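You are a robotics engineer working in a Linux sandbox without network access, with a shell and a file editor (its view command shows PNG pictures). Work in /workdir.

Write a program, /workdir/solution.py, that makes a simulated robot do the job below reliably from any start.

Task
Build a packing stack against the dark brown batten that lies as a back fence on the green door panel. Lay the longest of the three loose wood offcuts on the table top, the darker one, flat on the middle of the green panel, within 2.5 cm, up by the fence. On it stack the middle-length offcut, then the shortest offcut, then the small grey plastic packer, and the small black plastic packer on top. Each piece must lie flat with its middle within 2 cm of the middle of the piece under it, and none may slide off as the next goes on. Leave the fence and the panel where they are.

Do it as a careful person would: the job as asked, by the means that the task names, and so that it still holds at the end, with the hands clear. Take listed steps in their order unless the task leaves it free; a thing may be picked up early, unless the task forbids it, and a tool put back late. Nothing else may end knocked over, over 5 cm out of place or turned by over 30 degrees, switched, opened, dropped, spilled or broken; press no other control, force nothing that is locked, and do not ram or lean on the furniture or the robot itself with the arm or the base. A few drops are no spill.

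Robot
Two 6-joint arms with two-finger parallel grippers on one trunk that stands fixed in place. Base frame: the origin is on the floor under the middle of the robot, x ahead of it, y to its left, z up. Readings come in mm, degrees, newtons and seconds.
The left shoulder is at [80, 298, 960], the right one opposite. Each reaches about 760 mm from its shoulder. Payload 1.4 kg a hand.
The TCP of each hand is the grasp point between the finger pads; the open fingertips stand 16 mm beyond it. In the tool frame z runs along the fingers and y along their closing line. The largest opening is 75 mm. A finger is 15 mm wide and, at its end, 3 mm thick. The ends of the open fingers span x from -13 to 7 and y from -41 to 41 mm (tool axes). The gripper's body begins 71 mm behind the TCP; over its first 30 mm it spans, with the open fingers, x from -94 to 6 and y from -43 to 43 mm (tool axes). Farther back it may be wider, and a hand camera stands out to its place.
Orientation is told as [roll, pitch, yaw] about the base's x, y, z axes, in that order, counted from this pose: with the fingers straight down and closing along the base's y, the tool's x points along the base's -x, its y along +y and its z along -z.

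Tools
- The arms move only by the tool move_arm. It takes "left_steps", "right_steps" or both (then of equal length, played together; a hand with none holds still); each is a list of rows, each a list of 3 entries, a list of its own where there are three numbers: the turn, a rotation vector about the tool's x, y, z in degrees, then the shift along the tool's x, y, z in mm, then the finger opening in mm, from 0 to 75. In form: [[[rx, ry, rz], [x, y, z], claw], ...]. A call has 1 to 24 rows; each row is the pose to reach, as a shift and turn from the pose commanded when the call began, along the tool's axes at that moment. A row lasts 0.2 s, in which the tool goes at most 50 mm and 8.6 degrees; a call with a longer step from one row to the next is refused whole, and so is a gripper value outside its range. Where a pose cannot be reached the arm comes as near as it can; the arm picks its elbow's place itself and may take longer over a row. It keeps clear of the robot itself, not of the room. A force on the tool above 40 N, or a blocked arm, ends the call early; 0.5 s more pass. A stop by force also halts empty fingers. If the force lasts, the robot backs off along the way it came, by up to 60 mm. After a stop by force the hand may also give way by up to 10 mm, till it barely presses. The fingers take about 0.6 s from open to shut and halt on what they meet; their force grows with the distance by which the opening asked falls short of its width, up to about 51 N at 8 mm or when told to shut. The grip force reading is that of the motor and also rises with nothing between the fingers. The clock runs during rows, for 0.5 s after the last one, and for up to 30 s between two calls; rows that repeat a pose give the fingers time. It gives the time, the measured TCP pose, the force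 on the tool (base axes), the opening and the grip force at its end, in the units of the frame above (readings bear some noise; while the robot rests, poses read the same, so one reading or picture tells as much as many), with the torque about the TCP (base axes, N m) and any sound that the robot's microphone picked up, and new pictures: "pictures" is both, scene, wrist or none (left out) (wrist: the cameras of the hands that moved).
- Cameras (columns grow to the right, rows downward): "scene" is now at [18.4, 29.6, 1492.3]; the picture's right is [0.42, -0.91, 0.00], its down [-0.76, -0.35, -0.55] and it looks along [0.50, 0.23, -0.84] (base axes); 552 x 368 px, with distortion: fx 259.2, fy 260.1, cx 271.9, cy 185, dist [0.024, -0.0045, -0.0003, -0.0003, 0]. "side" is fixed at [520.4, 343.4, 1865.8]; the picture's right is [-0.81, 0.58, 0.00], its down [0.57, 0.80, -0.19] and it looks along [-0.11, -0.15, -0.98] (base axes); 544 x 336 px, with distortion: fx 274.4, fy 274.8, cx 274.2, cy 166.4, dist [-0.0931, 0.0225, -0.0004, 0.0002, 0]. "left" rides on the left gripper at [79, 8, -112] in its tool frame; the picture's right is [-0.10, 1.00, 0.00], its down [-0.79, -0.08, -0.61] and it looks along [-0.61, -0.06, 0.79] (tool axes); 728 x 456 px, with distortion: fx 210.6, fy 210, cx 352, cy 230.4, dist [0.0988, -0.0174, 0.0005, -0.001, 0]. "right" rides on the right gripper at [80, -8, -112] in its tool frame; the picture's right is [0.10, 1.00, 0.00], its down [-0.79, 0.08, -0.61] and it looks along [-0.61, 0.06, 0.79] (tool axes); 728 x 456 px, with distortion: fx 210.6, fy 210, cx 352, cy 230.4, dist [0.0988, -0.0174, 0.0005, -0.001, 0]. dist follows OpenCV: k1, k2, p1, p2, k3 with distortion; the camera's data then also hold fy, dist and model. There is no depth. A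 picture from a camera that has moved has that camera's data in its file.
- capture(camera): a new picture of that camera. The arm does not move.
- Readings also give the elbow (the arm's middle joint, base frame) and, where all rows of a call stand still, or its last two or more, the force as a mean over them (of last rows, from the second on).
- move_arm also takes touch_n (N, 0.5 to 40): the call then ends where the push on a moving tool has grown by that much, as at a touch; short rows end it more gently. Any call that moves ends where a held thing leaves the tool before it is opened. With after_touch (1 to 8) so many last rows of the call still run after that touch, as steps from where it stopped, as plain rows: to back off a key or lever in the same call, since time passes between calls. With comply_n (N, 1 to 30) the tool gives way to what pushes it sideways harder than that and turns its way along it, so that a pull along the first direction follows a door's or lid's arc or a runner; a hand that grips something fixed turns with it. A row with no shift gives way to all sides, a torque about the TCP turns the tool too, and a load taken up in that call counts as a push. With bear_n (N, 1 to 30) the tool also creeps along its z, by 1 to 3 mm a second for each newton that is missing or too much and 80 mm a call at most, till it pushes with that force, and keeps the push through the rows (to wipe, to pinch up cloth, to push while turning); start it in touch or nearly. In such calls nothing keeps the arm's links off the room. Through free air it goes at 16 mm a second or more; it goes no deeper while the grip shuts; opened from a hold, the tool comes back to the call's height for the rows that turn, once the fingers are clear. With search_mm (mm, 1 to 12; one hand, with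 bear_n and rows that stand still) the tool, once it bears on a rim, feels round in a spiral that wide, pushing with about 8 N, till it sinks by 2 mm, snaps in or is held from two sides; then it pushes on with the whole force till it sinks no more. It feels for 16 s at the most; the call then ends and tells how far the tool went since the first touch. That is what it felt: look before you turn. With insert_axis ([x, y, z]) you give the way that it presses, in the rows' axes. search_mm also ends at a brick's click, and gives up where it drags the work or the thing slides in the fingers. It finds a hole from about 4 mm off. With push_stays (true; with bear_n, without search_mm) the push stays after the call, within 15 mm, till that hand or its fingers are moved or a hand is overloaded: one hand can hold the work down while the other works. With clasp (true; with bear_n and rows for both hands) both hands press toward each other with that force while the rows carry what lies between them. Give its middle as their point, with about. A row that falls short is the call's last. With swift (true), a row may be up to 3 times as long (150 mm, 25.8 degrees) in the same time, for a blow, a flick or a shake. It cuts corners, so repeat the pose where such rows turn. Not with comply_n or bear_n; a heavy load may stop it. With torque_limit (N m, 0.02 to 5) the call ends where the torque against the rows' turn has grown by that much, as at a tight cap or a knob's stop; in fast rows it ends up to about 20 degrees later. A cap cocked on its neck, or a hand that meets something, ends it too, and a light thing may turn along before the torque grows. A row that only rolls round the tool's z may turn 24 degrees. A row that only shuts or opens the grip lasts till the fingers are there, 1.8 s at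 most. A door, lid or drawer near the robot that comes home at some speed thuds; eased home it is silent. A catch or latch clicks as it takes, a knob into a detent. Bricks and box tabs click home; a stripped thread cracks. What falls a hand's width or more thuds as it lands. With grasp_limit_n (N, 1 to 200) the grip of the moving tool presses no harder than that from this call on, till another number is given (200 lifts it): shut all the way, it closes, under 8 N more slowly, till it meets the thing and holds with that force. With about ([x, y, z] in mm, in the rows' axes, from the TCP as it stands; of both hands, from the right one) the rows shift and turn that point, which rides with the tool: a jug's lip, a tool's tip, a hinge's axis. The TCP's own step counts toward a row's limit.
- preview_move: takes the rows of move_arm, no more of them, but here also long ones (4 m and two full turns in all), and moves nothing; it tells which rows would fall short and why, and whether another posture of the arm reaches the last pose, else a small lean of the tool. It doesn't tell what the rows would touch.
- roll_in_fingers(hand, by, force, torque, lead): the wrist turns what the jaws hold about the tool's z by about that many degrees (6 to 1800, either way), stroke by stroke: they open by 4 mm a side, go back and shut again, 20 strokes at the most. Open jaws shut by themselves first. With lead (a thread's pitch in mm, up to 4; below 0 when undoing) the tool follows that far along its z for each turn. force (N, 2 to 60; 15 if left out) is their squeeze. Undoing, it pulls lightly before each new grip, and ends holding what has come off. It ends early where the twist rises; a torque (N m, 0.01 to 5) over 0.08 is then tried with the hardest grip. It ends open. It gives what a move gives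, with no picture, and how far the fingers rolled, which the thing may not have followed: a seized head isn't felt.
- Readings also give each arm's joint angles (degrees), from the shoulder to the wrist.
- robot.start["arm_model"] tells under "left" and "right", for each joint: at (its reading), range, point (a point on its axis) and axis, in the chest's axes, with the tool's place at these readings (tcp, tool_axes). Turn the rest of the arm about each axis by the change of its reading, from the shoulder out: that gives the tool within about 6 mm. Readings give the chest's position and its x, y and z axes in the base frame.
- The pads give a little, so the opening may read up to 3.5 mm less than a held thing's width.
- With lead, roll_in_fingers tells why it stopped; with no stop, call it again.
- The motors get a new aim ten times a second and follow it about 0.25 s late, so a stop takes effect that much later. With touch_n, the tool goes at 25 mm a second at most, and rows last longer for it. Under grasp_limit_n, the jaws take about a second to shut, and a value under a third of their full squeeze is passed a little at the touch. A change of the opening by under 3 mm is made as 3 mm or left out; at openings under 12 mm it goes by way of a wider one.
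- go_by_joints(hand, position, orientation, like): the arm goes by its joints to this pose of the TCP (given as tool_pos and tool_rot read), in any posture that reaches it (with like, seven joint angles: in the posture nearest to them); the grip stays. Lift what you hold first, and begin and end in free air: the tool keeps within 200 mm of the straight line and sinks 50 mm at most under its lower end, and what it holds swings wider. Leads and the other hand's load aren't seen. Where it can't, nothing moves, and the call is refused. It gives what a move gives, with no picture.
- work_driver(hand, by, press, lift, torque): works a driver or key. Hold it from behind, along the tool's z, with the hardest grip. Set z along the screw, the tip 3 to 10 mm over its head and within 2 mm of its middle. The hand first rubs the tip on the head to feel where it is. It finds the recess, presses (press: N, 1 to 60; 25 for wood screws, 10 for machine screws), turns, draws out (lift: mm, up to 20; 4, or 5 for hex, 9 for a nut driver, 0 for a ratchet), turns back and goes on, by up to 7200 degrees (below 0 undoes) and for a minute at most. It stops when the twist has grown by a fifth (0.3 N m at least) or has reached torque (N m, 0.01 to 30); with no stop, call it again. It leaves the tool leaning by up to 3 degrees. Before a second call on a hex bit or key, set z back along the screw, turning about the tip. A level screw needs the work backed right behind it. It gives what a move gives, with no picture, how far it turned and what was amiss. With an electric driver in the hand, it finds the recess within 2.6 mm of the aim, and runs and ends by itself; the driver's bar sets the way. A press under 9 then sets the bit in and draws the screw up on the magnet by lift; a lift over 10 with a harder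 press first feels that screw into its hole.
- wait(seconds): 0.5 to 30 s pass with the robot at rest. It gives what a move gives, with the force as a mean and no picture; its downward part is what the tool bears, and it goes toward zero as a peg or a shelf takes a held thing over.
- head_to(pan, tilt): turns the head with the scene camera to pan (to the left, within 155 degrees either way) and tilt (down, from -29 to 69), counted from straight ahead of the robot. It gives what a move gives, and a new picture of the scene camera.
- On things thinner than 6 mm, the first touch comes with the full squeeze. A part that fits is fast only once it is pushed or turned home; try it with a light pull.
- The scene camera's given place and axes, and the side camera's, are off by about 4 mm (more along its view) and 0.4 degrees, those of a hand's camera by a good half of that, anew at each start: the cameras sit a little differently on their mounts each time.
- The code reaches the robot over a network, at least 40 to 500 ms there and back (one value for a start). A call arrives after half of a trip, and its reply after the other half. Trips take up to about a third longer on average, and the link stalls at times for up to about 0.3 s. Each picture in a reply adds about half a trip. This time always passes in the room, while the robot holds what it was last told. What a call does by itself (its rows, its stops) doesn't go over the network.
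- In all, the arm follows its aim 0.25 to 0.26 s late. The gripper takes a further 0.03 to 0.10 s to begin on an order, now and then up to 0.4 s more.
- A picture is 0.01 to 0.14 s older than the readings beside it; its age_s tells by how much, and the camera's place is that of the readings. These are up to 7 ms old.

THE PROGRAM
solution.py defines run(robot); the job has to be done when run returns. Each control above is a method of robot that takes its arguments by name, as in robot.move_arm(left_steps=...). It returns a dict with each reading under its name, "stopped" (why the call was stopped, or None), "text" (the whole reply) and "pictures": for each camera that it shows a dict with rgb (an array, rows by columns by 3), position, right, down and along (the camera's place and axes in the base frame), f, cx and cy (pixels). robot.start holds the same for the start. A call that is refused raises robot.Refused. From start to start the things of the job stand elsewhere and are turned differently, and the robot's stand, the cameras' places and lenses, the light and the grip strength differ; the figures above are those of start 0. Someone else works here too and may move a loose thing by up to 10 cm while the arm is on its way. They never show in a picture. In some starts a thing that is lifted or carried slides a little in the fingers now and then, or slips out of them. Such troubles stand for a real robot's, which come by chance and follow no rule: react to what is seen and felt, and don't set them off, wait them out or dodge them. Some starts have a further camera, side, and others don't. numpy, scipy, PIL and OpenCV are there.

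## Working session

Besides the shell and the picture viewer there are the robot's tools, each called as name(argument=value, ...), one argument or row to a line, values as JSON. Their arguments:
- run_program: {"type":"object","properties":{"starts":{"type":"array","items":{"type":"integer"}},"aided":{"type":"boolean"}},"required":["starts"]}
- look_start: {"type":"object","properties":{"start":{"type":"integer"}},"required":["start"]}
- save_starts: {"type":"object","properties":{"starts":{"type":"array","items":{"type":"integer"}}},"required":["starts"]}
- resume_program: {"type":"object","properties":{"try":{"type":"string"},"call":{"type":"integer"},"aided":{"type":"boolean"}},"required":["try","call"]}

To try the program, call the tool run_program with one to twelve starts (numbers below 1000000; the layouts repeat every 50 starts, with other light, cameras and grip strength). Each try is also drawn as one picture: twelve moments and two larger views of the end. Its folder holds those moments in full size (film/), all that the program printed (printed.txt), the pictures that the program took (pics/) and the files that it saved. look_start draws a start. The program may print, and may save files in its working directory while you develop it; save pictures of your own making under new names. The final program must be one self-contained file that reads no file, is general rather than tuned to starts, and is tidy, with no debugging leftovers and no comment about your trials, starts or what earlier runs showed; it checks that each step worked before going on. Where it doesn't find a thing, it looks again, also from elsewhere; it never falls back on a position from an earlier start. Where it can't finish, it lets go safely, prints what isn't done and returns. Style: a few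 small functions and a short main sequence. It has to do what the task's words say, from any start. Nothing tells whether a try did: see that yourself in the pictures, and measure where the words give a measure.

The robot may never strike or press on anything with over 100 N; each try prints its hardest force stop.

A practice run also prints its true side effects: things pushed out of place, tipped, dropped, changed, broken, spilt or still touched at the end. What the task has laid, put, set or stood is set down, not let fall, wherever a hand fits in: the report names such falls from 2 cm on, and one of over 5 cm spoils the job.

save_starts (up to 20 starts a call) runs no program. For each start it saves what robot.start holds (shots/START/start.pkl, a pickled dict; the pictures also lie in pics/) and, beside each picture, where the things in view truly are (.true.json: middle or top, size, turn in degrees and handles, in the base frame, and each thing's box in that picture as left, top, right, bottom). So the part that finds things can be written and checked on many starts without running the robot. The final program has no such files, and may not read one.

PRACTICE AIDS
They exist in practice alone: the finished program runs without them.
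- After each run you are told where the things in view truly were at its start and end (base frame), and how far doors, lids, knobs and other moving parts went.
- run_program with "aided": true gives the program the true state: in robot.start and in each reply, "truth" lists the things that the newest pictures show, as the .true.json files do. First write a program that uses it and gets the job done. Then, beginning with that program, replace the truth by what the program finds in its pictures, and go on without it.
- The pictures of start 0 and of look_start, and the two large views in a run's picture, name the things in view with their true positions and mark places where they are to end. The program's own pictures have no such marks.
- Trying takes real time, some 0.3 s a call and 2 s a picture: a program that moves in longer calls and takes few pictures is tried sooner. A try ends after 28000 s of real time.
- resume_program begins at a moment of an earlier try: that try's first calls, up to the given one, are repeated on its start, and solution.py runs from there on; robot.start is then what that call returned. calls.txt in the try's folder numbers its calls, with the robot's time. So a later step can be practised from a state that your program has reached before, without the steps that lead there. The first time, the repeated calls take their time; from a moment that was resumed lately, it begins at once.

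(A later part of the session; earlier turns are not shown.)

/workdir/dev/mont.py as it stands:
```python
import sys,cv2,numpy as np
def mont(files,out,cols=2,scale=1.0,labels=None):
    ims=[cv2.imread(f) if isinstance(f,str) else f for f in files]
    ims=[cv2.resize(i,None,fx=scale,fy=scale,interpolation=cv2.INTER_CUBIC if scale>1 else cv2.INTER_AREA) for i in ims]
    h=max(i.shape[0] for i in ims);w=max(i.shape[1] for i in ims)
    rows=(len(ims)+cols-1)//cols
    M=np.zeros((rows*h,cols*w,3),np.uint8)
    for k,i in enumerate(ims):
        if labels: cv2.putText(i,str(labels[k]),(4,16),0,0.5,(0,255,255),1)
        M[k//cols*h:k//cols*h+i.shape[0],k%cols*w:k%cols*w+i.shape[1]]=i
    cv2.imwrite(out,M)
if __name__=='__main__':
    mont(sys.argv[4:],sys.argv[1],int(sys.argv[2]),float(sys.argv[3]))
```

```bash
cd /workdir; ls runs/003_start3; cut -c1-330 runs/003_start3/printed.txt | head -75; head -5 runs/003_start3/calls.txt | cut -c1-300
```

```text
calls.txt
film
film.png
log.pkl
pics
printed.txt
solution.py
[{'name': 'oak offcut', 'centre': [395.0, 339.0, 809.0], 'size': [200.0, 42.0, 19.0], 'yaw': -90.0, 'tilt': 0, 'foot_top_z': [800.0, 819.0]}, {'name': 'small door', 'centre': [464.0, 64.0, 808.0], 'size': [296.0, 176.0, 16.0], 'yaw': 2.0, 'tilt': 0, 'foot_top_z': [800.0, 816.0]}]
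park left t=1.2 cmd [ 200.  330. 1130.] err [  63.2 -115.9  -97.6] [-0.1  0.1 -0.1] F [0.2, -2.3, 0.2] w 74.9 0.1 None
park right t=1.2 cmd [ 200. -330. 1130.] err [ 63.8 115.9 -95.5] [ 0.4 -0.4  0. ] F [2.5, 2.2, 2.2] w 74.9 0.0 None
clock: 1.2
left_tool_pos: [263.2, 214.1, 1032.4]
left_tool_rot: [-0.1, 0.1, -0.1]
left_force: [0.2, -2.3, 0.2]
left_moment: [0.02, -0.01, 0.05]
left_gripper_width: 74.9
left_grasp_force: 0.1
left_joint angles: [19.1, -1.2, 0.0, 93.8, 87.4, 89.9, 19.0]
left_elbow: [74.0, 294.9, 1224.0]
left hand out of reach, approached as far as the arm can: row 3 (row 3: joint 4 at its end (1 is at the shoulder); short by 10.0 mm and 0.0 degrees)
right_tool_pos: [263.8, -214.1, 1034.5]
right_tool_rot: [0.4, -0.4, 0.0]
right_force: [2.5, 2.2, 2.2]
right_moment: [0.01, -0.03, -0.03]
right_gripper_width: 74.9
right_grasp_force: 0.0
right_joint angles: [19.0, -1.5, 0.0, 93.5, 87.5, 89.7, 19.0]
right_elbow: [72.0, -296.0, 1224.1]
right hand out of reach, approached as far as the arm can: row 3 (row 3: joint 4 at its end (1 is at the shoulder); short by 11.0 mm and 0.0 degrees)
left joints allow a turn about the tool's z of: [100.0, -50.0]
right joints allow a turn about the tool's z of: [50.0, -100.0]
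chest position: [0.0, -0.1, 959.9]
chest axes: [[1.0, 0.0, 0.0], [0.0, 1.0, 0.0], [0.0, 0.0, 1.0]]
head pan, tilt: [8.7, 62.3]
clock: 5.5
left_tool_pos: [263.7, 214.8, 1032.6]
left_tool_rot: [-0.1, 0.1, 0.0]
left_force: [0.4, -0.8, -0.1]
left_moment: [0.0, -0.02, 0.02]
left_gripper_width: 74.9
left_grasp_force: 0.1
left_joint angles: [18.9, -1.2, 0.0, 93.8, 87.4, 89.9, 18.9]
left_elbow: [74.0, 294.9, 1224.0]
right_tool_pos: [263.7, -214.2, 1034.5]
right_tool_rot: [0.4, -0.3, -0.1]
right_force: [1.8, 1.3, 1.2]
right_moment: [-0.02, -0.02, 0.0]
right_gripper_width: 74.9
right_grasp_force: 0.0
right_joint angles: [18.9, -1.5, 0.0, 93.5, 87.5, 89.7, 19.0]
right_elbow: [72.0, -296.0, 1224.1]
chest position: [0.0, -0.1, 959.9]
chest axes: [[1.0, 0.0, 0.0], [0.0, 1.0, 0.0], [0.0, 0.0, 1.0]]
head pan, tilt: [0.0, 58.0]
['stopped', 'text', 'taken', 'truth', 'pictures'] taken
['oak offcut', 'small door', 'plywood offcut', 'pine offcut', 'packer4', 'packer5', 'first old screw head', 'old batten', 'sanding block']
survey left t=7.2 cmd [ 380.  300. 1080.] err [  58.4 -116.4  -93.9] [-0.4  0.3 -0.1] F [-8.2, 2.2, -4.6] w 74.9 0.0 None
survey right t=7.2 cmd [ 380. -300. 1080.] err [ 59.  117.4 -93.6] [ 0.9 -0.1  0.2] F [-6.6, -2.2, -3.3] w 74.9 0.1 None
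hover1 left t=10.4 cmd [395. 339. 979.] err [  62.2 -115.7  -90.9] [ 0.2 -0.6 -0.8] F [0.6, -1.3, 1.1] w 74.9 0.0 None
hover2 left t=11.4 cmd [395. 339. 909.] err [  66.2 -116.2  -88.3] [-0.2 -1.4 -0.7] F [0.9, -0.7, 2.5] w 74.9 0.0 None
hover3 left t=12.4 cmd [395. 339. 864.] err [  65.1 -116.9  -47.7] [-1.9 -1.2 -0.7] F [-2.4, 1.2, 21.4] w 74.9 0.0 None
small left t=13.2 cmd [398. 339. 864.] err [  62.2 -117.   -47.9] [-2.  -0.8 -0.7] F [-5.8, 2.3, 21.3] w 74.9 0.2 None
small left t=14.0 cmd [401. 339. 864.] err [  59.3 -116.8  -48.3] [-2.1 -0.2 -0.6] F [-5.5, 3.0, 21.9] w 74.9 0.0 None
small left t=14.7 cmd [404. 339. 864.] err [  56.7 -116.8  -48.6] [-2.1  0.4 -0.6] F [-6.3, 2.4, 22.2] w 74.9 0.1 None
small left t=15.5 cmd [401. 339. 864.] err [  59.5 -116.8  -48.5] [-2.1  0.3 -0.6] F [-0.5, 2.6, 22.6] w 74.9 0.0 None
small left t=16.3 cmd [398. 339. 864.] err [  62.3 -116.8  -48.3] [-2.2 -0.1 -0.6] F [0.3, 3.0, 23.1] w 74.9 0.1 None
small left t=17.0 cmd [395. 339. 864.] err [  65.  -116.8  -48. ] [-2.3 -0.7 -0.6] F [-0.1, 3.5, 22.4] w 74.9 0.1 None
small left t=17.8 cmd [395. 342. 864.] err [  65.  -119.5  -47.8] [-2.6 -1.  -0.6] F [0.0, 1.8, 22.6] w 74.9 0.0 None
small left t=18.5 cmd [395. 345. 864.] err [  65.2 -122.   -47.6] [-3.  -1.  -0.6] F [-0.4, 1.9, 21.9] w 74.9 0.0 None
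small left t=19.3 cmd [395. 342. 864.] err [  65.1 -119.4  -47.5] [-3.  -1.1 -0.6] F [0.4, 2.7, 23.4] w 74.9 0.0 None
small left t=20.0 cmd [395. 339. 864.] err [  65.1 -116.5  -47.6] [-3.  -1.1 -0.6] F [-2.7, 3.6, 21.9] w 74.9 0.0 None
small left t=20.8 cmd [395. 339. 867.] err [  65.1 -116.7  -50.6] [-3.  -1.1 -0.6] F [-2.1, 4.2, 20.8] w 74.9 0.0 None
small left t=21.6 cmd [395. 339. 870.] err [  65.1 -116.7  -53.5] [-3.  -1.1 -0.6] F [-1.4, 3.4, 19.6] w 74.9 0.0 None
small left t=22.3 cmd [395. 339. 873.] err [  65.1 -116.7  -56.4] [-3.  -1.1 -0.6] F [-1.7, 4.2, 17.9] w 74.9 0.1 None
small left t=23.1 cmd [395. 339. 870.] err [  65.1 -116.8  -53.5] [-2.9 -1.1 -0.6] F [-2.6, 3.9, 20.8] w 74.9 0.1 None
small left t=23.8 cmd [395. 339. 867.] err [  65.1 -116.7  -50.5] [-2.9 -1.1 -0.6] F [-2.1, 3.5, 20.7] w 74.9 0.0 None
small left t=24.6 cmd [395. 339. 864.] err [  65.1 -116.7  -47.6] [-2.9 -1.1 -0.6] F [-2.5, 3.2, 21.6] w 74.9 0.0 None
up left t=27.5 cmd [395. 339. 929.] err [  60.6 -114.8  -94. ] [-0.4 -0.1  0.5] F [-4.5, 1.4, -0.6] w 74.9 0.0 None
hover4 left t=30.5 cmd [395. 339. 909.] err [  66.6 -102.4  -82. ] [ 2.6 -1.6  1.6] F [-1.0, 1.5, 4.6] w 74.9 0.2 None
up left t=33.6 cmd [ 300.  300. 1050.] err [  61.1 -113.5 -100.1] [ 0.1  0.6 -0.2] F [6.2, -1.5, -0.2] w 74.9 0.1 None
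hover1 right t=36.8 cmd [ 428. -319.  979.] err [ 64.5 115.8 -89.2] [ 0.3 -1.   0.5] F [5.3, 1.0, 1.8] w 74.9 0.0 None
hover2 right t=37.8 cmd [ 428. -319.  909.] err [ 65.7 115.7 -89.2] [ 0.3 -1.1  0.4] F [-0.5, 0.2, 2.1] w 74.9 0.2 None
1 1.2 s move_arm
2 2.5 s head_to
3 4.2 s head_to
4 5.5 s head_to
5 5.6 s capture
```

```bash
cd /workdir/dev; cat > arm.py <<'E'
import numpy as np, pickle, time
from scipy.spatial.transform import Rotation as Rot
DOWN=np.diag([-1.,1,-1])
SIDE={'left':1,'right':-1}
UPPER,FORE,WRIST,HAND,OFFSET=264.0,252.3,74.0,166.3,44.0
def pose(p,rpy):
    T=np.eye(4);T[:3,3]=p;T[:3,:3]=Rot.from_euler('xyz',rpy,degrees=True).as_matrix()@DOWN;return T
def read(r,h): return pose(r[h+'_tool_pos'],r[h+'_tool_rot'])
def ik(hand,T):
    """azimuth, shoulder, elbow bend, wrist pitch, wrist swing, roll (deg) ; stretch"""
    x,z,p=T[:3,0],T[:3,2],T[:3,3]
    c=p-OFFSET*x-HAND*z-[60,300*SIDE[hand],960]
    az=np.arctan2(c[1],c[0]); er=np.array([np.cos(az),np.sin(az),0]); et=np.array([-er[1],er[0],0])
    lean=np.arctan2(z@er,-z[2]); swing=np.arcsin(np.clip(z@et,-1,1))
    r,h=c@er-20-WRIST*np.sin(lean),c[2]+WRIST*np.cos(lean)
    d=np.hypot(r,h)
    bend=np.arccos(np.clip((d*d-UPPER**2-FORE**2)/(2*UPPER*FORE),-1,1))
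    sh=np.arctan2(r,h)-np.arctan2(FORE*np.sin(bend),UPPER+FORE*np.cos(bend))
    a=-(er*np.cos(lean)+[0,0,np.sin(lean)])
    roll=np.arctan2(np.cross(a,x)@z,a@x)
    q=np.degrees([az,sh,bend,np.pi-lean-sh-bend,swing,roll]); q[3]-=13.7
    return q,d
def fk(hand,q):
    az,sh,bend,pitch,swing,roll=np.radians(q)
    lean=np.pi-np.radians(13.7)-sh-bend-pitch
    R=(Rot.from_euler('ZYX',[az,-lean,swing])).as_matrix()@DOWN@Rot.from_euler('z',roll).as_matrix()
    r=20+UPPER*np.sin(sh)+FORE*np.sin(sh+bend)+WRIST*np.sin(lean)
    h=UPPER*np.cos(sh)+FORE*np.cos(sh+bend)-WRIST*np.cos(lean)
    T=np.eye(4);T[:3,:3]=R
    T[:3,3]=np.array([60+r*np.cos(az),300*SIDE[hand]+r*np.sin(az),960+h])+R@[OFFSET,0,HAND]
    return T
LOG=[]
def row(A,B,grip):
    D=np.linalg.inv(A)@B
    return [Rot.from_matrix(D[:3,:3]).as_rotvec(degrees=True).tolist(),D[:3,3].tolist(),grip]
def path(hand,A,B,mm=40,deg=7.5,n=None):
    a,b=ik(hand,A)[0],ik(hand,B)[0]
    for k in range(n or 1,200):
        P=[fk(hand,a+(b-a)*i/k) for i in range(k+1)]
        S=[row(P[i],P[i+1],0) for i in range(k)]
        if max(np.linalg.norm(s[0]) for s in S)<=deg and max(np.linalg.norm(s[1]) for s in S)<=mm: return P[1:]
class X:
    def __init__(s,robot):
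        s.robot=robot;s.r=robot.start;s.keep('start',s.r)
        s.cmd={h:read(s.r,h) for h in('left','right')}
    def keep(s,tag,r):
        if 'left_tool_pos' in r: s.r=r
        LOG.append((tag,dict(r,cmd={h:t.copy() for h,t in getattr(s,'cmd',{}).items()})));return r
    def go(s,tag,grip=75,pictures='none',kw={},mm=40,**T):
        n=max(len(path(h,s.cmd[h],t,mm)) for h,t in T.items())+0
        P={h:path(h,s.cmd[h],t,mm,n=n) for h,t in T.items()}
        for i in range(0,n,24):
            a={h+'_steps':[row(s.cmd[h],t,grip) for t in p[i:i+24]] for h,p in P.items()}
            for h,p in P.items(): s.cmd[h]=p[i:i+24][-1]
            r=s.keep(tag,s.robot.move_arm(pictures=pictures if i+24>=n else 'none',**a,**kw))
            bad=[l for l in r['text'].split('\n') if 'out of reach' in l]
            if bad or r['stopped']:
                print('!!',bad,r['stopped'])
                for h in T: s.cmd[h]=read(r,h)
                break
        for h,t in T.items():
            M=read(r,h)
            print(tag,h,'t=%.1f'%r['clock'],'cmd',t[:3,3].round(0),'err',(M[:3,3]-t[:3,3]).round(1),Rot.from_matrix(M[:3,:3]@t[:3,:3].T).as_rotvec(degrees=True).round(1),'F',r[h+'_force'],'w',r[h+'_gripper_width'],r[h+'_grasp_force'])
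        return r
    def save(s): pickle.dump(LOG,open('log.pkl','wb'))
E
python3 - <<'E'
from arm import *; from lay import *
np.set_printoptions(precision=2,suppress=True)
L=pickle.load(open('/workdir/runs/003_start3/log.pkl','rb'))
for tag,r in L[::6]:
    if 'clock' not in r: continue
    for h in SIDE:
        T=read(r,h);q,d=ik(h,T);print(h,q,r[h+'_joint angles'],np.abs(fk(h,q)-T).max().round(4))
for q in ([10,-40,100,50,0,0],[10,-35,95,45,0,0],[5,-30,90,60,0,0]):
    T=fk('left',q);print(T[:3,3],T[:3,2],T@[79,0,-112,1])
for p,a in (([300,300,1080],[0,-25,0]),([380,300,1080],[0,-15,0]),([400,300,1030],[0,0,90]),([300,300,1000],[0,0,90]),([250,300,900],[0,0,90])):
    print(ik('left',pose(p,a)))
E
```

```text
left [-29.01  11.8   78.88  75.75  -0.18 -28.81] [29.0, 11.8, 0.0, 92.6, 75.7, 89.8, 28.7] 0.0
right [28.84 11.69 78.94 75.56  0.4  28.85] [28.9, 11.7, 0.0, 92.7, 75.5, 89.6, 28.8] 0.0
left [-16.92  23.93  59.58  68.59   3.85 -16.39] [16.9, 23.9, 0.0, 73.3, 68.5, 93.8, 16.4] 0.0
right [16.89 23.59 60.03 67.95 -3.48 16.32] [16.9, 23.5, 0.0, 73.8, 67.9, 93.5, 16.3] 0.0
left [ -3.95  37.24  80.19  49.15  -2.12 -93.33] [3.9, 37.3, 0.0, 93.8, 49.2, 87.8, 93.3] 0.0
right [16.87 23.65 59.79 67.95 -3.53 16.29] [16.9, 23.7, 0.0, 73.5, 67.9, 93.5, 16.3] 0.0
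left [ -3.56  35.84  82.51  46.7   -2.94 -93.02] [3.6, 35.8, 0.0, 96.3, 46.6, 87.1, 93.0] 0.0
right [16.85 23.69 59.7  67.99 -3.55 16.36] [16.9, 23.7, 0.0, 73.5, 67.9, 93.5, 16.3] 0.0
left [ -3.64  35.83  82.49  46.72  -2.84 -93.1 ] [3.6, 35.8, 0.0, 96.3, 46.6, 87.1, 93.1] 0.0
right [16.85 23.58 59.84 67.87 -3.58 16.35] [16.8, 23.7, 0.0, 73.4, 67.9, 93.5, 16.3] 0.0
left [-18.22  20.78  73.05  72.98  -0.06 -18.02] [18.2, 20.8, 0.0, 86.8, 73.0, 89.9, 18.0] 0.0
right [ 6.86 42.57 69.46 53.15  0.17 96.46] [6.9, 42.6, 0.0, 83.2, 53.2, 89.8, 96.5] 0.0
left [-18.22  20.77  73.    73.03  -0.06 -18.02] [18.2, 20.8, 0.0, 86.8, 73.0, 89.9, 18.0] 0.0
right [ 6.34 43.68 69.33 52.5   1.83 96.06] [6.4, 43.7, 0.0, 83.1, 52.4, 88.2, 96.1] 0.0
left [-18.24  20.78  72.97  73.05  -0.06 -18.04] [18.2, 20.7, 0.0, 86.7, 73.0, 89.9, 18.0] 0.0
right [ 6.3  43.19 70.17 51.63  1.87 96.14] [6.3, 43.3, 0.0, 83.9, 51.6, 88.1, 96.2] 0.0
left [-18.25  20.76  72.91  73.14  -0.06 -17.95] [18.2, 20.7, 0.0, 86.7, 73.0, 89.9, 18.0] 0.0
right [11.19 53.57 45.28 66.92  0.6  11.89] [11.2, 53.6, 0.0, 59.0, 66.9, 89.4, 11.9] 0.0
[ 300.6   342.42 1118.45] [ 0.82  0.14 -0.55] [ 165.67  318.63 1114.87    1.  ]
[ 332.52  348.05 1148.41] [ 0.86  0.15 -0.48] [ 198.41  324.41 1132.9     1.  ]
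[ 308.88  321.77 1116.95] [ 0.72  0.06 -0.69] [ 173.84  309.96 1137.22    1.  ]
(array([  0.  , -15.88,  81.92,  75.26,   0.  ,   0.  ]), np.float64(389.9658526648474))
(array([ 0.  , 11.05, 54.5 , 85.74,  0.  ,  0.  ]), np.float64(459.025059513286))
(array([  7.37,  17.02,  59.73,  89.56,   0.  , -82.63]), np.float64(447.7819564298919))
(array([ 10.39,  -6.02,  91.98,  80.34,   0.  , -79.61]), np.float64(358.80926688144496))
(array([ 13.04, -14.42, 121.81,  58.92,   0.  , -76.96]), np.float64(251.28263345574186))
```

```bash
cd /workdir/dev; cat > exp2.py <<'E'
def run(robot):
    x=X(robot)
    tr={}
    r=x.go('lift',left=fk('left',ik('left',pose([300,200,1030],[0,-15,0]))[0]),right=pose([300,-200,1030],[0,-15,0]))
    r=x.go('park',left=fk('left',[10,-40,100,50,0,0]),right=fk('right',[-10,-40,100,50,0,0]))
    for pan in (20,-20,0):
        r=x.keep('head',robot.head_to(pan=pan,tilt=58))
        for t in r['truth']: tr[t['name'],tuple(t['centre'])]=t
    T={}
    for k in sorted(tr):
        n=k[0]
        if n=='packer': n='packer%d'%(1+('packer1' in T))
        T[n]=tr[k]
    x.go('survey1',left=pose([300,300,1070],[0,-20,0]),right=pose([300,-300,1070],[0,-20,0]),pictures='wrist')
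    x.go('survey2',left=pose([450,260,1050],[0,-20,0]),right=pose([450,-260,1050],[0,-20,0]),pictures='wrist')
    for nl,nr in (('oak offcut','pine offcut'),('plywood offcut','packer1'),('plywood offcut','packer2')):
        for dz in (130,60):
            G={}
            for h,n in (('left',nl),('right',nr)):
                c=np.array(T[n]['centre'])+[0,0,dz]
                yaw=90*SIDE[h]*(-1 if nr=='packer2' else 1)
                for tilt in range(0,60,3):
                    P=pose(c,[0,0,yaw]); P[:3,:3]=Rot.from_euler('y',-tilt,degrees=True).as_matrix()@P[:3,:3]
                    q,d=ik(h,P)
                    if d<505 and q[3]<84: break
                if abs(q[5])>114:
                    P[:3,:3]=P[:3,:3]@Rot.from_euler('z',180,degrees=True).as_matrix()
                if ik(h,P)[1]<512 and abs(ik(h,P)[0][5])<116: G[h]=P
            if G: x.go('hover',pictures='wrist',**G)
        x.go('up',**{h:fk(h,ik(h,x.cmd[h])[0]+[0,-20,10,0,0,0]) for h in SIDE})
    x.save()
E
cat arm.py exp2.py > ../solution.py
```

```text
(no output)
```

run_program(
  starts=[0,3,8,19],
  aided=true,
)

```text
start 0: the program ran to its end; ended at 32 s after 17 calls; force stops 0; side effects: none; picture: runs/004_start0/film.png
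truly, at the start (base frame, mm): oak offcut middle [347.0, 446.0, 809.0], turned -90.0 degrees; small door middle [587.0, 223.0, 808.0], turned -90.0 degrees; plywood offcut middle [549.0, 542.0, 809.0], turned -90.0 degrees; pine offcut middle [479.0, -108.0, 809.0], turned -90.0 degrees; packer middle [542.0, -142.0, 805.0], turned -90.0 degrees; packer middle [652.0, -86.0, 805.0], turned -90.0 degrees; sanding block middle [450.0, -317.0, 815.0], turned -160.0 degrees; old batten middle [648.0, 223.0, 833.0], turned -90.0 degrees
truly, at the end (base frame, mm): oak offcut middle [347.0, 446.0, 809.0], turned -90.0 degrees; small door middle [587.0, 223.0, 808.0], turned -90.0 degrees; plywood offcut middle [549.0, 542.0, 809.0], turned -90.0 degrees; pine offcut middle [479.0, -108.0, 809.0], turned -90.0 degrees; packer middle [542.0, -142.0, 805.0], turned -90.0 degrees; packer middle [652.0, -86.0, 805.0], turned -90.0 degrees; pot of worktop oil middle [750.0, -50.0, 833.0], turned -90.0 degrees; tin of oil middle [910.0, -185.0, 862.0], turned -110.0 degrees; sanding block middle [450.0, -317.0, 815.0], turned -160.0 degrees; paint pot middle [780.0, 170.0, 833.0], turned -90.0 degrees; old batten middle [648.0, 223.0, 833.0], turned -90.0 degrees; tin of sealer middle [910.0, -310.0, 862.0], turned -69.0 degrees; tin of ceiling paint middle [910.0, 530.0, 862.0], turned -74.0 degrees; tin of primer middle [910.0, 405.0, 862.0], turned -78.0 degrees
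truly, parts that move: second old screw head turns from 0 (shut) to 360 (open) degrees: -0 at the start, -0 to -0 on the way, -0 at the end
1] F [-4.7, 1.2, -5.6] w 75.0 0.1
survey1 right t=10.0 cmd [ 300. -300. 1070.] err [-1.5 -0.1 -1.2] [-0.  -0.3 -0.1] F [-1.8, -0.7, -3.0] w 75.0 0.0
survey2 left t=11.7 cmd [ 450.  260. 1050.] err [-3.7  2.2 -2.2] [-0.1  0.5 -0.1] F [-7.5, 2.2, -5.8] w 75.0 0.1
survey2 right t=11.7 cmd [ 450. -260. 1050.] err [-5.1  0.  -1.2] [0.3 0.5 0.3] F [-6.8, -2.5, -5.7] w 75.0 0.1
hover left t=15.2 cmd [347. 446. 939.] err [ 0.8 -1.2 -1.4] [ 0.1  0.3 -0.6] F [6.2, 3.3, 2.0] w 75.0 0.1
hover right t=15.2 cmd [ 479. -108.  939.] err [ 0.  -2.5  2.7] [ 0.  -0.7  0.1] F [-5.7, -2.1, -2.5] w 75.0 0.0
hover left t=16.3 cmd [347. 446. 869.] err [ 1.9 -1.3  3.4] [ 0.7 -0.7 -0.4] F [-0.2, 0.2, 2.6] w 75.0 0.1
hover right t=16.3 cmd [ 479. -108.  869.] err [ 1.9 -1.1  5.8] [ 0.1 -1.   0.1] F [3.3, 0.8, 1.2] w 75.0 0.0
up left t=17.6 cmd [318. 427. 927.] err [3.2 0.2 0.5] [ 0.3 -0.1 -0. ] F [4.9, 3.1, 0.5] w 75.0 0.1
up right t=17.6 cmd [ 449. -119.  967.] err [ 2.1  0.1 -4.8] [-0.1  0.1  0.2] F [5.9, 1.6, 2.0] w 75.0 0.0
!! [] stopped in row 8 (left hand): the arm was blocked; the commanded pose is now the measured one
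hover left t=20.2 cmd [549. 542. 939.] err [-8.6 -8.8  9.6] [ 0.4  0.7 -1.1] F [3.9, 1.7, 1.6] w 75.0 0.0
hover right t=20.2 cmd [ 542. -142.  935.] err [-1.3  3.1  7. ] [ 0.1 -0.6 -0. ] F [3.8, 1.8, 0.7] w 75.0 0.1
!! [] stopped in row 3 (left hand): the arm was blocked; the commanded pose is now the measured one
hover left t=21.3 cmd [549. 542. 869.] err [-5.5 -8.6 70.7] [ 0.5 -7.2 -1.1] F [0.8, 0.4, 1.0] w 75.0 0.2
hover right t=21.3 cmd [ 542. -142.  865.] err [-1.   1.7 57.3] [-0.1 -4.7 -0.1] F [0.8, 0.7, -2.6] w 75.0 0.1
up left t=22.9 cmd [ 508.  510. 1055.] err [ 1.2  0.8 -5.5] [0.  0.2 0.1] F [1.3, 0.3, -1.3] w 75.0 0.1
up right t=22.9 cmd [ 504. -149. 1034.] err [ 3.4 -1.5  5.2] [ 0.4 -1.3 -0.1] F [7.8, 2.2, 3.8] w 75.0 0.0
hover left t=29.1 cmd [549. 542. 939.] err [-0.8  3.1  4.9] [-0.2 -0.7  0.6] F [5.1, 2.7, 2.0] w 75.0 0.1
hover right t=29.1 cmd [652. -86. 935.] err [ 0.4 -0.2 18.6] [ 0.7 -1.6 -0.3] F [-0.9, -0.8, 0.9] w 75.0 0.0
hover left t=30.3 cmd [549. 542. 869.] err [-2.7  1.1  5.6] [-0.1 -0.5  0.2] F [-7.4, -3.6, -0.3] w 75.0 0.0
hover right t=30.3 cmd [652. -86. 865.] err [ 1.3  1.4 22.5] [ 0.2 -2.  -0.1] F [2.5, 1.6, 1.5] w 75.0 0.1
up left t=31.9 cmd [525. 532. 992.] err [-0.5  0.9 -7.4] [-0.2  0.6  0.1] F [6.4, 4.6, 0.8] w 75.0 0.1
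up right t=31.9 cmd [ 632.  -97. 1006.] err [1.2 0.1 7.8] [ 0.2 -1.2 -0.1] F [12.1, 6.9, 2.6] w 75.0 0.1

start 3: the program ran to its end; ended at 29 s after 17 calls; force stops 0; side effects: none; picture: runs/004_start3/film.png
truly, at the start (base frame, mm): oak offcut middle [395.0, 339.0, 809.0], turned -90.0 degrees; small door middle [464.0, 64.0, 808.0], turned 2.0 degrees; plywood offcut middle [463.0, 320.0, 809.0], turned -90.0 degrees; pine offcut middle [428.0, -319.0, 809.0], turned -90.0 degrees; packer middle [502.0, -188.0, 805.0], turned -90.0 degrees; packer middle [556.0, -296.0, 805.0], turned -90.0 degrees; first old screw head middle [362.0, 121.0, 851.0], turned to -0.0 degrees (shut 0.0, open 360.0); old batten middle [462.0, 125.0, 833.0], turned 2.0 degrees; sanding block middle [404.0, -460.0, 815.0], turned -160.0 degrees
truly, at the end (base frame, mm): oak offcut middle [395.0, 339.0, 809.0], turned -90.0 degrees; small door middle [464.0, 64.0, 808.0], turned 2.0 degrees; plywood offcut middle [463.0, 320.0, 809.0], turned -90.0 degrees; pine offcut middle [428.0, -319.0, 809.0], turned -90.0 degrees; packer middle [502.0, -188.0, 805.0], turned -90.0 degrees; packer middle [556.0, -296.0, 805.0], turned -90.0 degrees; old batten middle [462.0, 125.0, 833.0], turned 2.0 degrees; sanding block middle [404.0, -460.0, 815.0], turned -160.0 degrees; paint pot middle [780.0, 220.0, 833.0], turned -90.0 degrees; tin of sealer middle [910.0, -260.0, 862.0], turned -69.0 degrees; pot of worktop oil middle [750.0, 0.0, 833.0], turned -90.0 degrees; tin of wax middle [910.0, -385.0, 862.0], turned -87.0 degrees; tin of oil middle [910.0, -135.0, 862.0], turned -110.0 degrees
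truly, parts that move: first old screw head turns from 0 (shut) to 360 (open) degrees: -0 at the start, -0 to -0 on the way, -0 at the end; second old screw head turns from 0 (shut) to 360 (open) degrees: -0 at the start, -0 to -0 on the way, -0 at the end
.3] w 74.9 0.0
park right t=3.2 cmd [ 301. -342. 1118.] err [0.1 2.1 1.3] [-0.   0.2 -0.2] F [-0.7, 0.8, 1.5] w 74.9 0.0
survey1 left t=9.0 cmd [ 300.  300. 1070.] err [-0.5 -0.4 -1. ] [-0.2 -0.1  0.1] F [-2.4, 0.8, -4.1] w 74.9 0.0
survey1 right t=9.0 cmd [ 300. -300. 1070.] err [-1.3 -1.6  0. ] [-0.  -0.3 -0.6] F [0.3, -2.3, -0.3] w 74.9 0.0
survey2 left t=10.8 cmd [ 450.  260. 1050.] err [-4.   1.5  0.8] [-0.3  0.5 -0. ] F [-9.1, 1.0, -6.3] w 74.9 0.1
survey2 right t=10.8 cmd [ 450. -260. 1050.] err [-3.4 -1.6  1.7] [ 0.2 -0.  -0.1] F [-4.7, -0.5, -3.0] w 74.9 0.0
hover left t=14.1 cmd [395. 339. 939.] err [-1.   0.  -2.5] [ 0.1  0.6 -0.5] F [5.5, 0.6, 1.2] w 74.9 0.1
hover right t=14.1 cmd [ 428. -319.  939.] err [1.2 0.9 2.8] [-0.3 -0.6  0.6] F [1.8, 0.4, 1.7] w 74.9 0.1
hover left t=15.1 cmd [395. 339. 869.] err [2.5 0.2 4.5] [ 0.4 -0.7 -0.4] F [0.8, 0.3, 1.6] w 74.9 0.1
hover right t=15.1 cmd [ 428. -319.  869.] err [4.7 0.  6.1] [-0.4 -0.8  0.5] F [-3.4, 1.4, 1.7] w 74.9 0.0
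up left t=16.4 cmd [361. 331. 929.] err [ 4.5 -0.3 -1.1] [ 0.  -0.1 -0.1] F [6.5, 1.9, 0.9] w 74.9 0.1
up right t=16.4 cmd [ 394. -313.  939.] err [ 4.2  0.6 -1.9] [-0.2  0.4  0.3] F [4.2, -1.2, 0.3] w 74.9 0.1
hover left t=17.9 cmd [463. 320. 939.] err [-1.1 -0.1  1.8] [ 0.  -0.2  0.2] F [-7.3, 0.1, -1.9] w 74.9 0.0
hover right t=17.9 cmd [ 502. -188.  935.] err [-1.2 -1.5  1.8] [ 0.1 -0.3  0.2] F [-10.3, -1.5, -2.9] w 74.9 0.0
hover left t=19.0 cmd [463. 320. 869.] err [2.8 1.7 6.3] [ 0.1 -0.7  0.2] F [1.0, 0.4, 1.6] w 74.9 0.1
hover right t=19.0 cmd [ 502. -188.  865.] err [ 1.5 -0.6  7.3] [ 0.2 -0.8  0.1] F [2.9, -0.3, 2.7] w 74.9 0.2
up left t=20.2 cmd [430. 315. 951.] err [ 3.6  1.5 -1.7] [ 0.1 -0.1  0.2] F [7.3, 1.8, 1.9] w 74.9 0.1
up right t=20.2 cmd [ 472. -193.  963.] err [ 2.9  0.3 -1.8] [-0.  -0.   0.1] F [3.2, 1.0, -0.4] w 74.9 0.0
hover left t=26.4 cmd [463. 320. 939.] err [-1.3  1.6  1.1] [-0.1 -0.2  0.7] F [-5.2, 1.5, -1.6] w 74.9 0.1
hover right t=26.4 cmd [ 556. -296.  935.] err [0.1 2.9 3.4] [ 0.2 -0.2 -0. ] F [-12.4, -0.1, -3.9] w 74.9 0.0
hover left t=27.4 cmd [463. 320. 869.] err [ 3.1 -0.1  5.1] [-0.2 -0.8  0.3] F [2.0, 0.3, 1.9] w 74.9 0.1
hover right t=27.4 cmd [ 556. -296.  865.] err [1.2 2.7 6.8] [-0.1 -0.9  0. ] F [-4.5, -0.7, 0.1] w 74.9 0.1
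up left t=28.9 cmd [429. 322. 950.] err [ 2.1 -0.9 -4.6] [-0.2  0.3  0. ] F [7.7, 0.0, 0.9] w 74.9 0.2
up right t=28.9 cmd [ 532. -298.  981.] err [ 2.1  1.9 -3.6] [-0.2  0.4 -0.1] F [7.4, 1.0, 1.8] w 74.9 0.0

start 8: the program ran to its end; ended at 39 s after 17 calls; force stops 0; side effects: none; picture: runs/004_start8/film.png
truly, at the start (base frame, mm): oak offcut middle [344.0, 304.0, 809.0], turned -90.0 degrees; small door middle [396.0, -55.0, 808.0], turned 80.0 degrees; plywood offcut middle [438.0, 211.0, 809.0], turned -90.0 degrees; pine offcut middle [296.0, -298.0, 809.0], turned -90.0 degrees; packer middle [511.0, -457.0, 805.0], turned -90.0 degrees; packer middle [719.0, -402.0, 805.0], turned -90.0 degrees; second old screw head middle [354.0, 54.0, 851.0], turned to -0.0 degrees (shut 0.0, open 360.0); first old screw head middle [318.0, -143.0, 851.0], turned to -0.0 degrees (shut 0.0, open 360.0); old batten middle [336.0, -44.0, 833.0], turned 80.0 degrees; sanding block middle [400.0, -553.0, 815.0], turned -160.0 degrees
truly, at the end (base frame, mm): oak offcut middle [344.0, 304.0, 809.0], turned -90.0 degrees; small door middle [396.0, -55.0, 808.0], turned 80.0 degrees; plywood offcut middle [438.0, 211.0, 809.0], turned -90.0 degrees; pine offcut middle [296.0, -298.0, 809.0], turned -90.0 degrees; packer middle [511.0, -457.0, 805.0], turned -90.0 degrees; packer middle [719.0, -402.0, 805.0], turned -90.0 degrees; tin of wax middle [860.0, -435.0, 862.0], turned -87.0 degrees; tin of sealer middle [860.0, -310.0, 862.0], turned -69.0 degrees; old batten middle [336.0, -44.0, 833.0], turned 80.0 degrees; tin of oil middle [860.0, -185.0, 862.0], turned -110.0 degrees; paint pot middle [730.0, 170.0, 833.0], turned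 -90.0 degrees; sanding block middle [400.0, -553.0, 815.0], turned -160.0 degrees; pot of worktop oil middle [700.0, -50.0, 833.0], turned -90.0 degrees; sandwich press plug middle [916.0, -750.0, 1000.0], turned -90.0 degrees
truly, parts that move: second old screw head turns from 0 (shut) to 360 (open) degrees: -0 at the start, -0 to -0 on the way, -0 at the end; first old screw head turns from 0 (shut) to 360 (open) degrees: -0 at the start, -0 to -0 on the way, -0 at the end
.6, 4.0] w 75.0 0.0
park right t=4.1 cmd [ 301. -342. 1118.] err [-1.6 -0.7 -0.5] [ 0.1 -0.  -0.2] F [0.0, 2.8, 2.4] w 75.0 0.0
survey1 left t=11.7 cmd [ 300.  300. 1070.] err [-1.1  1.1 -0.4] [-0.1 -0.1  0.3] F [-0.5, 1.2, 0.5] w 75.0 0.1
survey1 right t=11.7 cmd [ 300. -300. 1070.] err [ 0.7 -1.5 -1.6] [ 0.1 -0.2 -0.2] F [-2.9, -1.1, -4.7] w 75.0 0.0
survey2 left t=13.9 cmd [ 450.  260. 1050.] err [-4.8  4.3  2.5] [-0.2  0.2 -0.1] F [-9.1, 0.8, -6.8] w 75.0 0.0
survey2 right t=13.9 cmd [ 450. -260. 1050.] err [-4.2 -4.9  1.2] [0.3 0.2 0.2] F [-7.7, -1.5, -5.8] w 75.0 0.1
hover left t=17.8 cmd [344. 304. 939.] err [2.4 0.  0.2] [ 0.2  0.4 -0.8] F [4.6, 0.6, 1.7] w 75.0 0.1
hover right t=17.8 cmd [ 296. -298.  939.] err [1.6 1.7 0.6] [-0.2  0.4  0.7] F [3.6, -0.2, 2.4] w 75.0 0.0
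hover left t=19.5 cmd [344. 304. 869.] err [0.7 1.9 4.2] [ 0.3 -0.6 -0.3] F [-0.8, -0.4, 2.6] w 75.0 0.0
hover right t=19.5 cmd [ 296. -298.  869.] err [ 3.6 -0.7  2.3] [-0.4 -0.5  0.3] F [-0.5, -0.1, 2.5] w 75.0 0.1
up left t=21.2 cmd [311. 298. 911.] err [2.7 1.4 0.8] [0.1 0.1 0.1] F [2.4, -0.3, -0.1] w 75.0 0.0
up right t=21.2 cmd [ 265. -292.  894.] err [ 4.4 -0.3  1.1] [-0.3 -0.3  0.1] F [3.3, -0.7, 1.6] w 75.0 0.0
hover left t=24.1 cmd [438. 211. 939.] err [-1.3  1.   2.6] [-0.  -0.1 -0.3] F [-7.3, 1.5, -2.8] w 75.0 0.0
hover right t=24.1 cmd [ 511. -457.  935.] err [0.7 2.3 3.4] [-0.6 -0.3 -0.4] F [-9.8, 5.9, -3.2] w 75.0 0.0
hover left t=25.8 cmd [438. 211. 869.] err [2.1 0.7 6. ] [-0.1 -0.8 -0.3] F [0.4, 1.2, 2.6] w 75.0 0.1
hover right t=25.8 cmd [ 511. -457.  865.] err [2.1 0.5 8.4] [ 0.  -0.7 -0. ] F [3.0, -2.1, 1.8] w 75.0 0.1
up left t=27.7 cmd [404. 215. 944.] err [ 1.7  2.  -2.8] [0.1 0.1 0.3] F [0.6, -1.0, 0.0] w 75.0 0.2
up right t=27.7 cmd [ 489. -447.  976.] err [ 2.9 -1.4 -2.9] [ 0.2  0.  -0.1] F [10.4, -3.4, 3.2] w 75.0 0.1
hover left t=34.8 cmd [438. 211. 939.] err [-0.6  0.9  1.1] [-0.2 -0.   0.3] F [-7.4, 2.0, -2.2] w 75.0 0.2
hover right t=34.8 cmd [ 719. -402.  935.] err [ 0.3 -2.7  7.3] [-0.  -0.4 -0.6] F [-12.7, 0.2, -2.0] w 75.0 0.1
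hover left t=36.4 cmd [438. 211. 869.] err [3.5 1.  6.1] [-0.4 -0.6  0.3] F [1.4, -1.0, 1.6] w 75.0 0.1
hover right t=36.4 cmd [ 719. -402.  865.] err [ 1.  -2.7  9.5] [ 0.3 -0.6 -0.4] F [-14.8, 1.3, 0.1] w 75.0 0.2
up left t=38.7 cmd [406. 222. 947.] err [ 0.3 -0.8 -3.2] [0.  0.3 0.3] F [2.1, -0.8, 0.5] w 75.0 0.0
up right t=38.7 cmd [ 696. -400. 1014.] err [ 2.  -2.  -4.2] [-0.1  0.4 -0.1] F [14.6, -2.5, 2.9] w 75.0 0.0

start 19: the program ran to its end; ended at 38 s after 17 calls; force stops 0; side effects: none; picture: runs/004_start19/film.png
truly, at the start (base frame, mm): oak offcut middle [554.0, 216.0, 809.0], turned -90.0 degrees; small door middle [643.0, -26.0, 808.0], turned 13.0 degrees; plywood offcut middle [700.0, 335.0, 809.0], turned -90.0 degrees; pine offcut middle [515.0, -300.0, 809.0], turned -90.0 degrees; packer middle [703.0, -367.0, 805.0], turned -90.0 degrees; packer middle [778.0, -312.0, 805.0], turned -90.0 degrees; back door lever middle [-11.0, 586.0, 1021.0], turned to -0.0 degrees (shut 0.0, open 40.0); old batten middle [629.0, 33.0, 833.0], turned 13.0 degrees; sanding block middle [600.0, -508.0, 815.0], turned -160.0 degrees
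truly, at the end (base frame, mm): oak offcut middle [539.0, 159.0, 809.0], turned -90.0 degrees; small door middle [643.0, -26.0, 808.0], turned 13.0 degrees; plywood offcut middle [700.0, 335.0, 809.0], turned -90.0 degrees; pine offcut middle [515.0, -300.0, 809.0], turned -90.0 degrees; packer middle [703.0, -367.0, 805.0], turned -90.0 degrees; packer middle [778.0, -312.0, 805.0], turned -90.0 degrees; pot of worktop oil middle [900.0, -150.0, 833.0], turned -90.0 degrees; sanding block middle [600.0, -508.0, 815.0], turned -160.0 degrees; tin of oil middle [1060.0, -285.0, 862.0], turned -110.0 degrees; tin of sealer middle [1060.0, -410.0, 862.0], turned -69.0 degrees; old batten middle [629.0, 33.0, 833.0], turned 13.0 degrees; tin of wax middle [1060.0, -535.0, 862.0], turned -87.0 degrees; paint pot middle [930.0, 70.0, 833.0], turned -90.0 degrees; tin of primer middle [1060.0, 305.0, 862.0], turned -78.0 degrees; tin of ceiling paint middle [1060.0, 430.0, 862.0], turned -74.0 degrees; tin of enamel middle [1060.0, 180.0, 862.0], turned -104.0 degrees
truly, parts that move: back door lever turns from 0 (shut) to 40 (open) degrees: -0 at the start, -0 to -0 on the way, -0 at the end; first old screw head turns from 0 (shut) to 360 (open) degrees: 0 at the start, 0 to 0 on the way, 0 at the end
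ark right t=4.5 cmd [ 301. -342. 1118.] err [0.7 0.3 0. ] [-0.2  0.2 -0.1] F [0.9, 0.4, 1.4] w 75.0 0.0
survey1 left t=12.0 cmd [ 300.  300. 1070.] err [-0.8  1.5 -0.3] [ 0.3 -0.4  0.4] F [-4.6, 0.7, -4.2] w 75.0 0.0
survey1 right t=12.0 cmd [ 300. -300. 1070.] err [-0.9 -1.  -1.4] [-0.1 -0.2 -0.2] F [-2.7, -0.6, -4.4] w 75.0 0.1
survey2 left t=14.3 cmd [ 450.  260. 1050.] err [-3.2 -1.5  2.4] [-0.3 -0.3  0.1] F [-8.7, 2.5, -6.0] w 75.0 0.2
survey2 right t=14.3 cmd [ 450. -260. 1050.] err [-3.6  0.   0.1] [0.2 0.1 0.2] F [-7.6, -1.0, -6.1] w 75.0 0.1
hover left t=18.3 cmd [554. 216. 939.] err [-0.2 -0.5  4.4] [ 0.2 -0.6 -0.6] F [6.3, -1.3, 2.5] w 75.0 0.1
hover right t=18.3 cmd [ 515. -300.  939.] err [0.3 1.  2.4] [-0.2 -0.3  0.6] F [-4.1, 1.0, -0.6] w 75.0 0.1
hover left t=19.8 cmd [554. 216. 869.] err [0.1 0.8 5.5] [ 0.2 -1.1 -0.2] F [1.3, -0.5, 0.5] w 75.0 0.1
hover right t=19.8 cmd [ 515. -300.  869.] err [ 3.3 -1.6  4.1] [-0.3 -0.6  0.4] F [4.0, -0.1, 1.9] w 75.0 0.1
up left t=21.8 cmd [529. 218. 985.] err [-1.5  1.2 -3.4] [ 0.3  0.6 -0. ] F [1.1, -1.1, -0.8] w 75.0 0.0
up right t=21.8 cmd [ 485. -297.  969.] err [ 2.8  1.1 -2.5] [-0.   0.3  0.3] F [2.7, -0.6, 0.1] w 75.0 0.0
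hover left t=24.0 cmd [700. 335. 939.] err [-0.6 -1.5  5.2] [ 0.2 -0.4  0.1] F [6.0, 1.1, 1.9] w 75.0 0.1
hover right t=24.0 cmd [ 703. -367.  935.] err [-1.3  1.9  4. ] [ 0.1  0.3 -0.1] F [-14.1, 3.0, -1.8] w 75.0 0.0
hover left t=25.5 cmd [700. 335. 869.] err [ 1.2  0.1 10.1] [ 0.1 -0.9  0.3] F [-10.2, -2.7, 0.4] w 75.0 0.0
hover right t=25.5 cmd [ 703. -367.  865.] err [1.4 2.3 5.7] [ 0.2 -0.4  0.1] F [5.9, -2.3, 0.5] w 75.0 0.0
up left t=27.5 cmd [ 675.  331. 1011.] err [ 0.9 -0.2 -5.7] [-0.1  0.6  0.2] F [5.4, 0.3, -0.6] w 75.0 0.0
up right t=27.5 cmd [ 682. -363. 1011.] err [ 0.3 -0.8 -3.1] [ 0.3  0.4 -0. ] F [3.0, 0.4, -0.6] w 75.0 0.0
hover left t=34.2 cmd [700. 335. 939.] err [-0.7  1.8  6.2] [-0.6 -0.4  0.2] F [-9.1, 0.1, -2.3] w 75.0 0.1
hover right t=34.2 cmd [ 778. -312.  935.] err [-0.9 -0.6  9.7] [ 0.3 -0.5 -0.2] F [0.6, 0.5, 1.4] w 75.0 0.1
hover left t=35.7 cmd [700. 335. 869.] err [-0.4  1.8  7.7] [-0.1 -0.5  0. ] F [1.0, 0.4, -0.1] w 75.0 0.1
hover right t=35.7 cmd [ 778. -312.  865.] err [1.9 0.1 9.1] [ 0.3 -0.6 -0.2] F [-2.8, -0.2, 1.7] w 75.0 0.0
up left t=37.9 cmd [ 676.  335. 1013.] err [ 0.5  1.  -7.8] [-0.1  0.8 -0.1] F [10.6, -0.4, 2.4] w 75.0 0.0
up right t=37.9 cmd [ 758. -313. 1026.] err [ 1.4 -0.1 -8.2] [0.  0.6 0.1] F [12.1, -0.4, 0.1] w 75.0 0.1
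```

View /workdir/runs/004_start0/film.png

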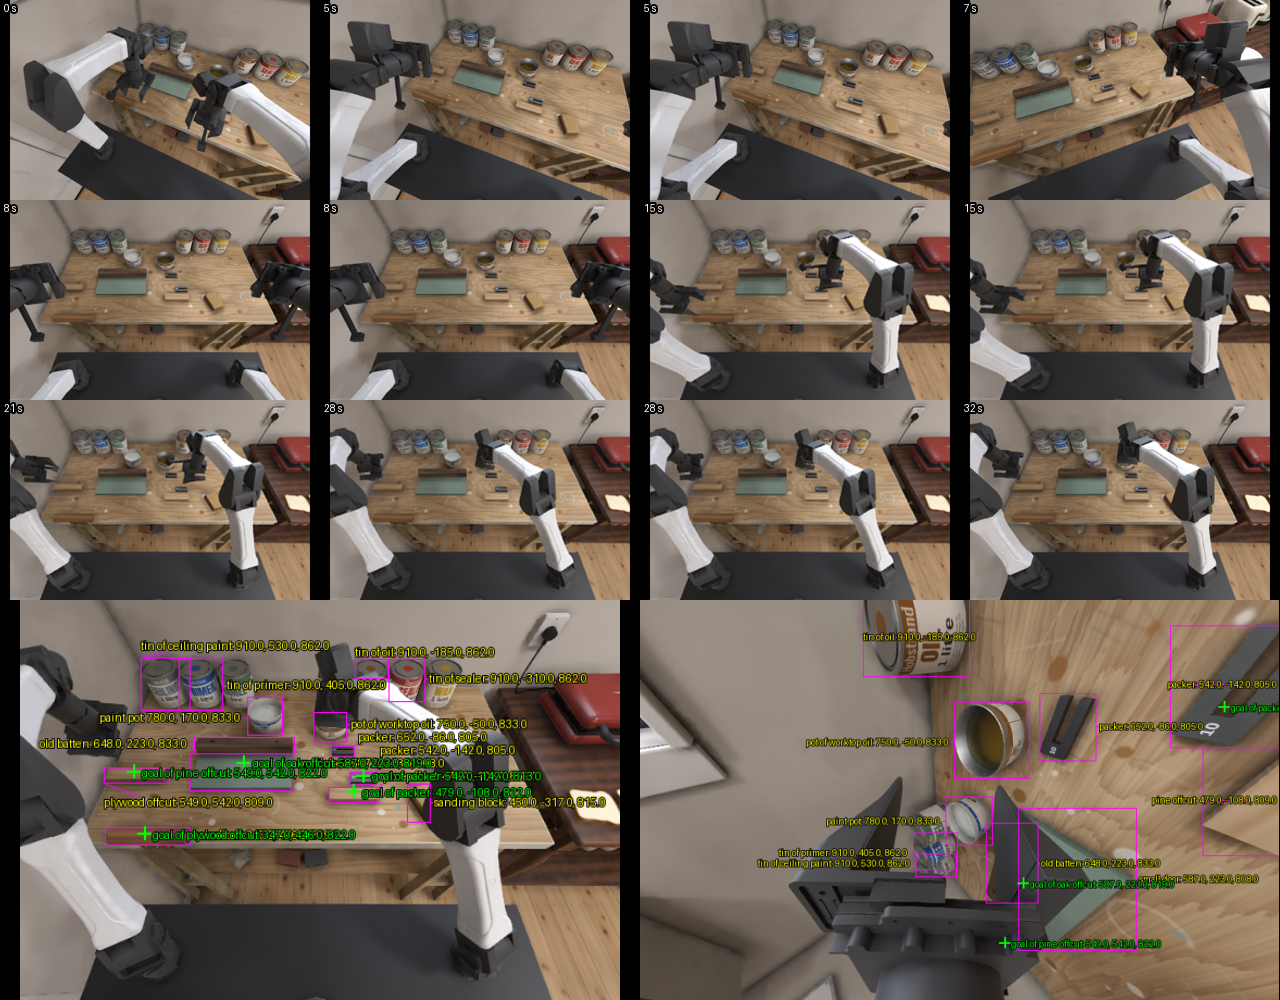

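```bash
cd /workdir; ls runs/004_start0/pics | grep png | tr '\n' ' '; cd dev; python3 - <<'E'
import pickle
L=pickle.load(open('/workdir/runs/004_start0/log.pkl','rb'))
for t,r in L:
    if r['stopped']: print(r['text'][:900]); print()
E
```

```text
000_left.png 000_right.png 000_scene.png 000_side.png 003_scene.png 004_scene.png 005_scene.png 006_left.png 006_right.png 007_left.png 007_right.png 008_left.png 008_right.png 010_left.png 010_right.png 012_left.png 012_right.png 013_left.png 013_right.png 018_left.png 018_right.png 019_left.png 019_right.png clock: 20.2
left_tool_pos: [540.4, 533.2, 948.6]
left_tool_rot: [-26.3, -0.4, 88.9]
left_force: [3.9, 1.7, 1.6]
left_moment: [-0.01, 0.0, 0.02]
left_gripper_width: 75.0
left_grasp_force: 0.0
left_joint angles: [-34.3, 47.5, 0.0, 49.9, 60.4, 75.4, 57.4]
left_elbow: [237.0, 421.1, 1138.1]
right_tool_pos: [540.7, -138.9, 942.0]
right_tool_rot: [6.6, 0.1, -90.0]
right_force: [3.8, 1.8, 0.7]
right_moment: [0.02, -0.05, 0.06]
right_gripper_width: 75.0
right_grasp_force: 0.1
right_joint angles: [14.2, 49.4, 0.0, 43.3, 80.9, 91.5, 104.1]
right_elbow: [273.9, -246.0, 1132.0]
left joints allow a turn about the tool's z of: [180.0, -60.0]
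right joints allow a turn about the tool's z of: [10.0, -20.0]
the left forearm leant on something, up to 16 N
chest position: [0.1, 0.0, 960.2]
chest axes: [[1.0, 0.0, 0.0], [0.0, 1.0, 0.0], [0.0, 0.0, 1.0]]
head pan, tilt: [0.0, 57.9]
stops so far: 1
stopped in 

clock: 21.3
left_tool_pos: [543.5, 533.4, 939.7]
left_tool_rot: [-25.2, -0.6, 88.9]
left_force: [0.8, 0.4, 1.0]
left_moment: [0.01, -0.02, -0.02]
left_gripper_width: 75.0
left_grasp_force: 0.2
left_joint angles: [-33.8, 49.3, 0.0, 48.3, 61.0, 76.3, 57.6]
left_elbow: [243.0, 423.0, 1132.1]
right_tool_pos: [541.0, -140.3, 922.3]
right_tool_rot: [4.7, -0.1, -90.1]
right_force: [0.8, 0.7, -2.6]
right_moment: [0.03, 0.0, -0.01]
right_gripper_width: 75.0
right_grasp_force: 0.1
right_joint angles: [13.9, 51.2, 0.0, 44.3, 80.0, 91.2, 104.0]
right_elbow: [278.9, -245.9, 1126.2]
left joints allow a turn about the tool's z of: [180.0, -60.0]
right joints allow a turn about the tool's z of: [10.0, -20.0]
the left forearm leant on something, up to 23 N
chest position: [0.1, 0.0, 960.2]
chest axes: [[1.0, 0.0, 0.0], [0.0, 1.0, 0.0], [0.0, 0.0, 1.0]]
head pan, tilt: [0.0, 57.9]
stops so far: 2
stopped 
```

```bash
cd /workdir; python3 dev/mont.py v/a.png 2 1.25 runs/004_start0/pics/003_scene.png shots/0/pics/000_side.png runs/004_start0/pics/008_left.png runs/004_start0/pics/018_left.png
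```

```text
(no output)
```

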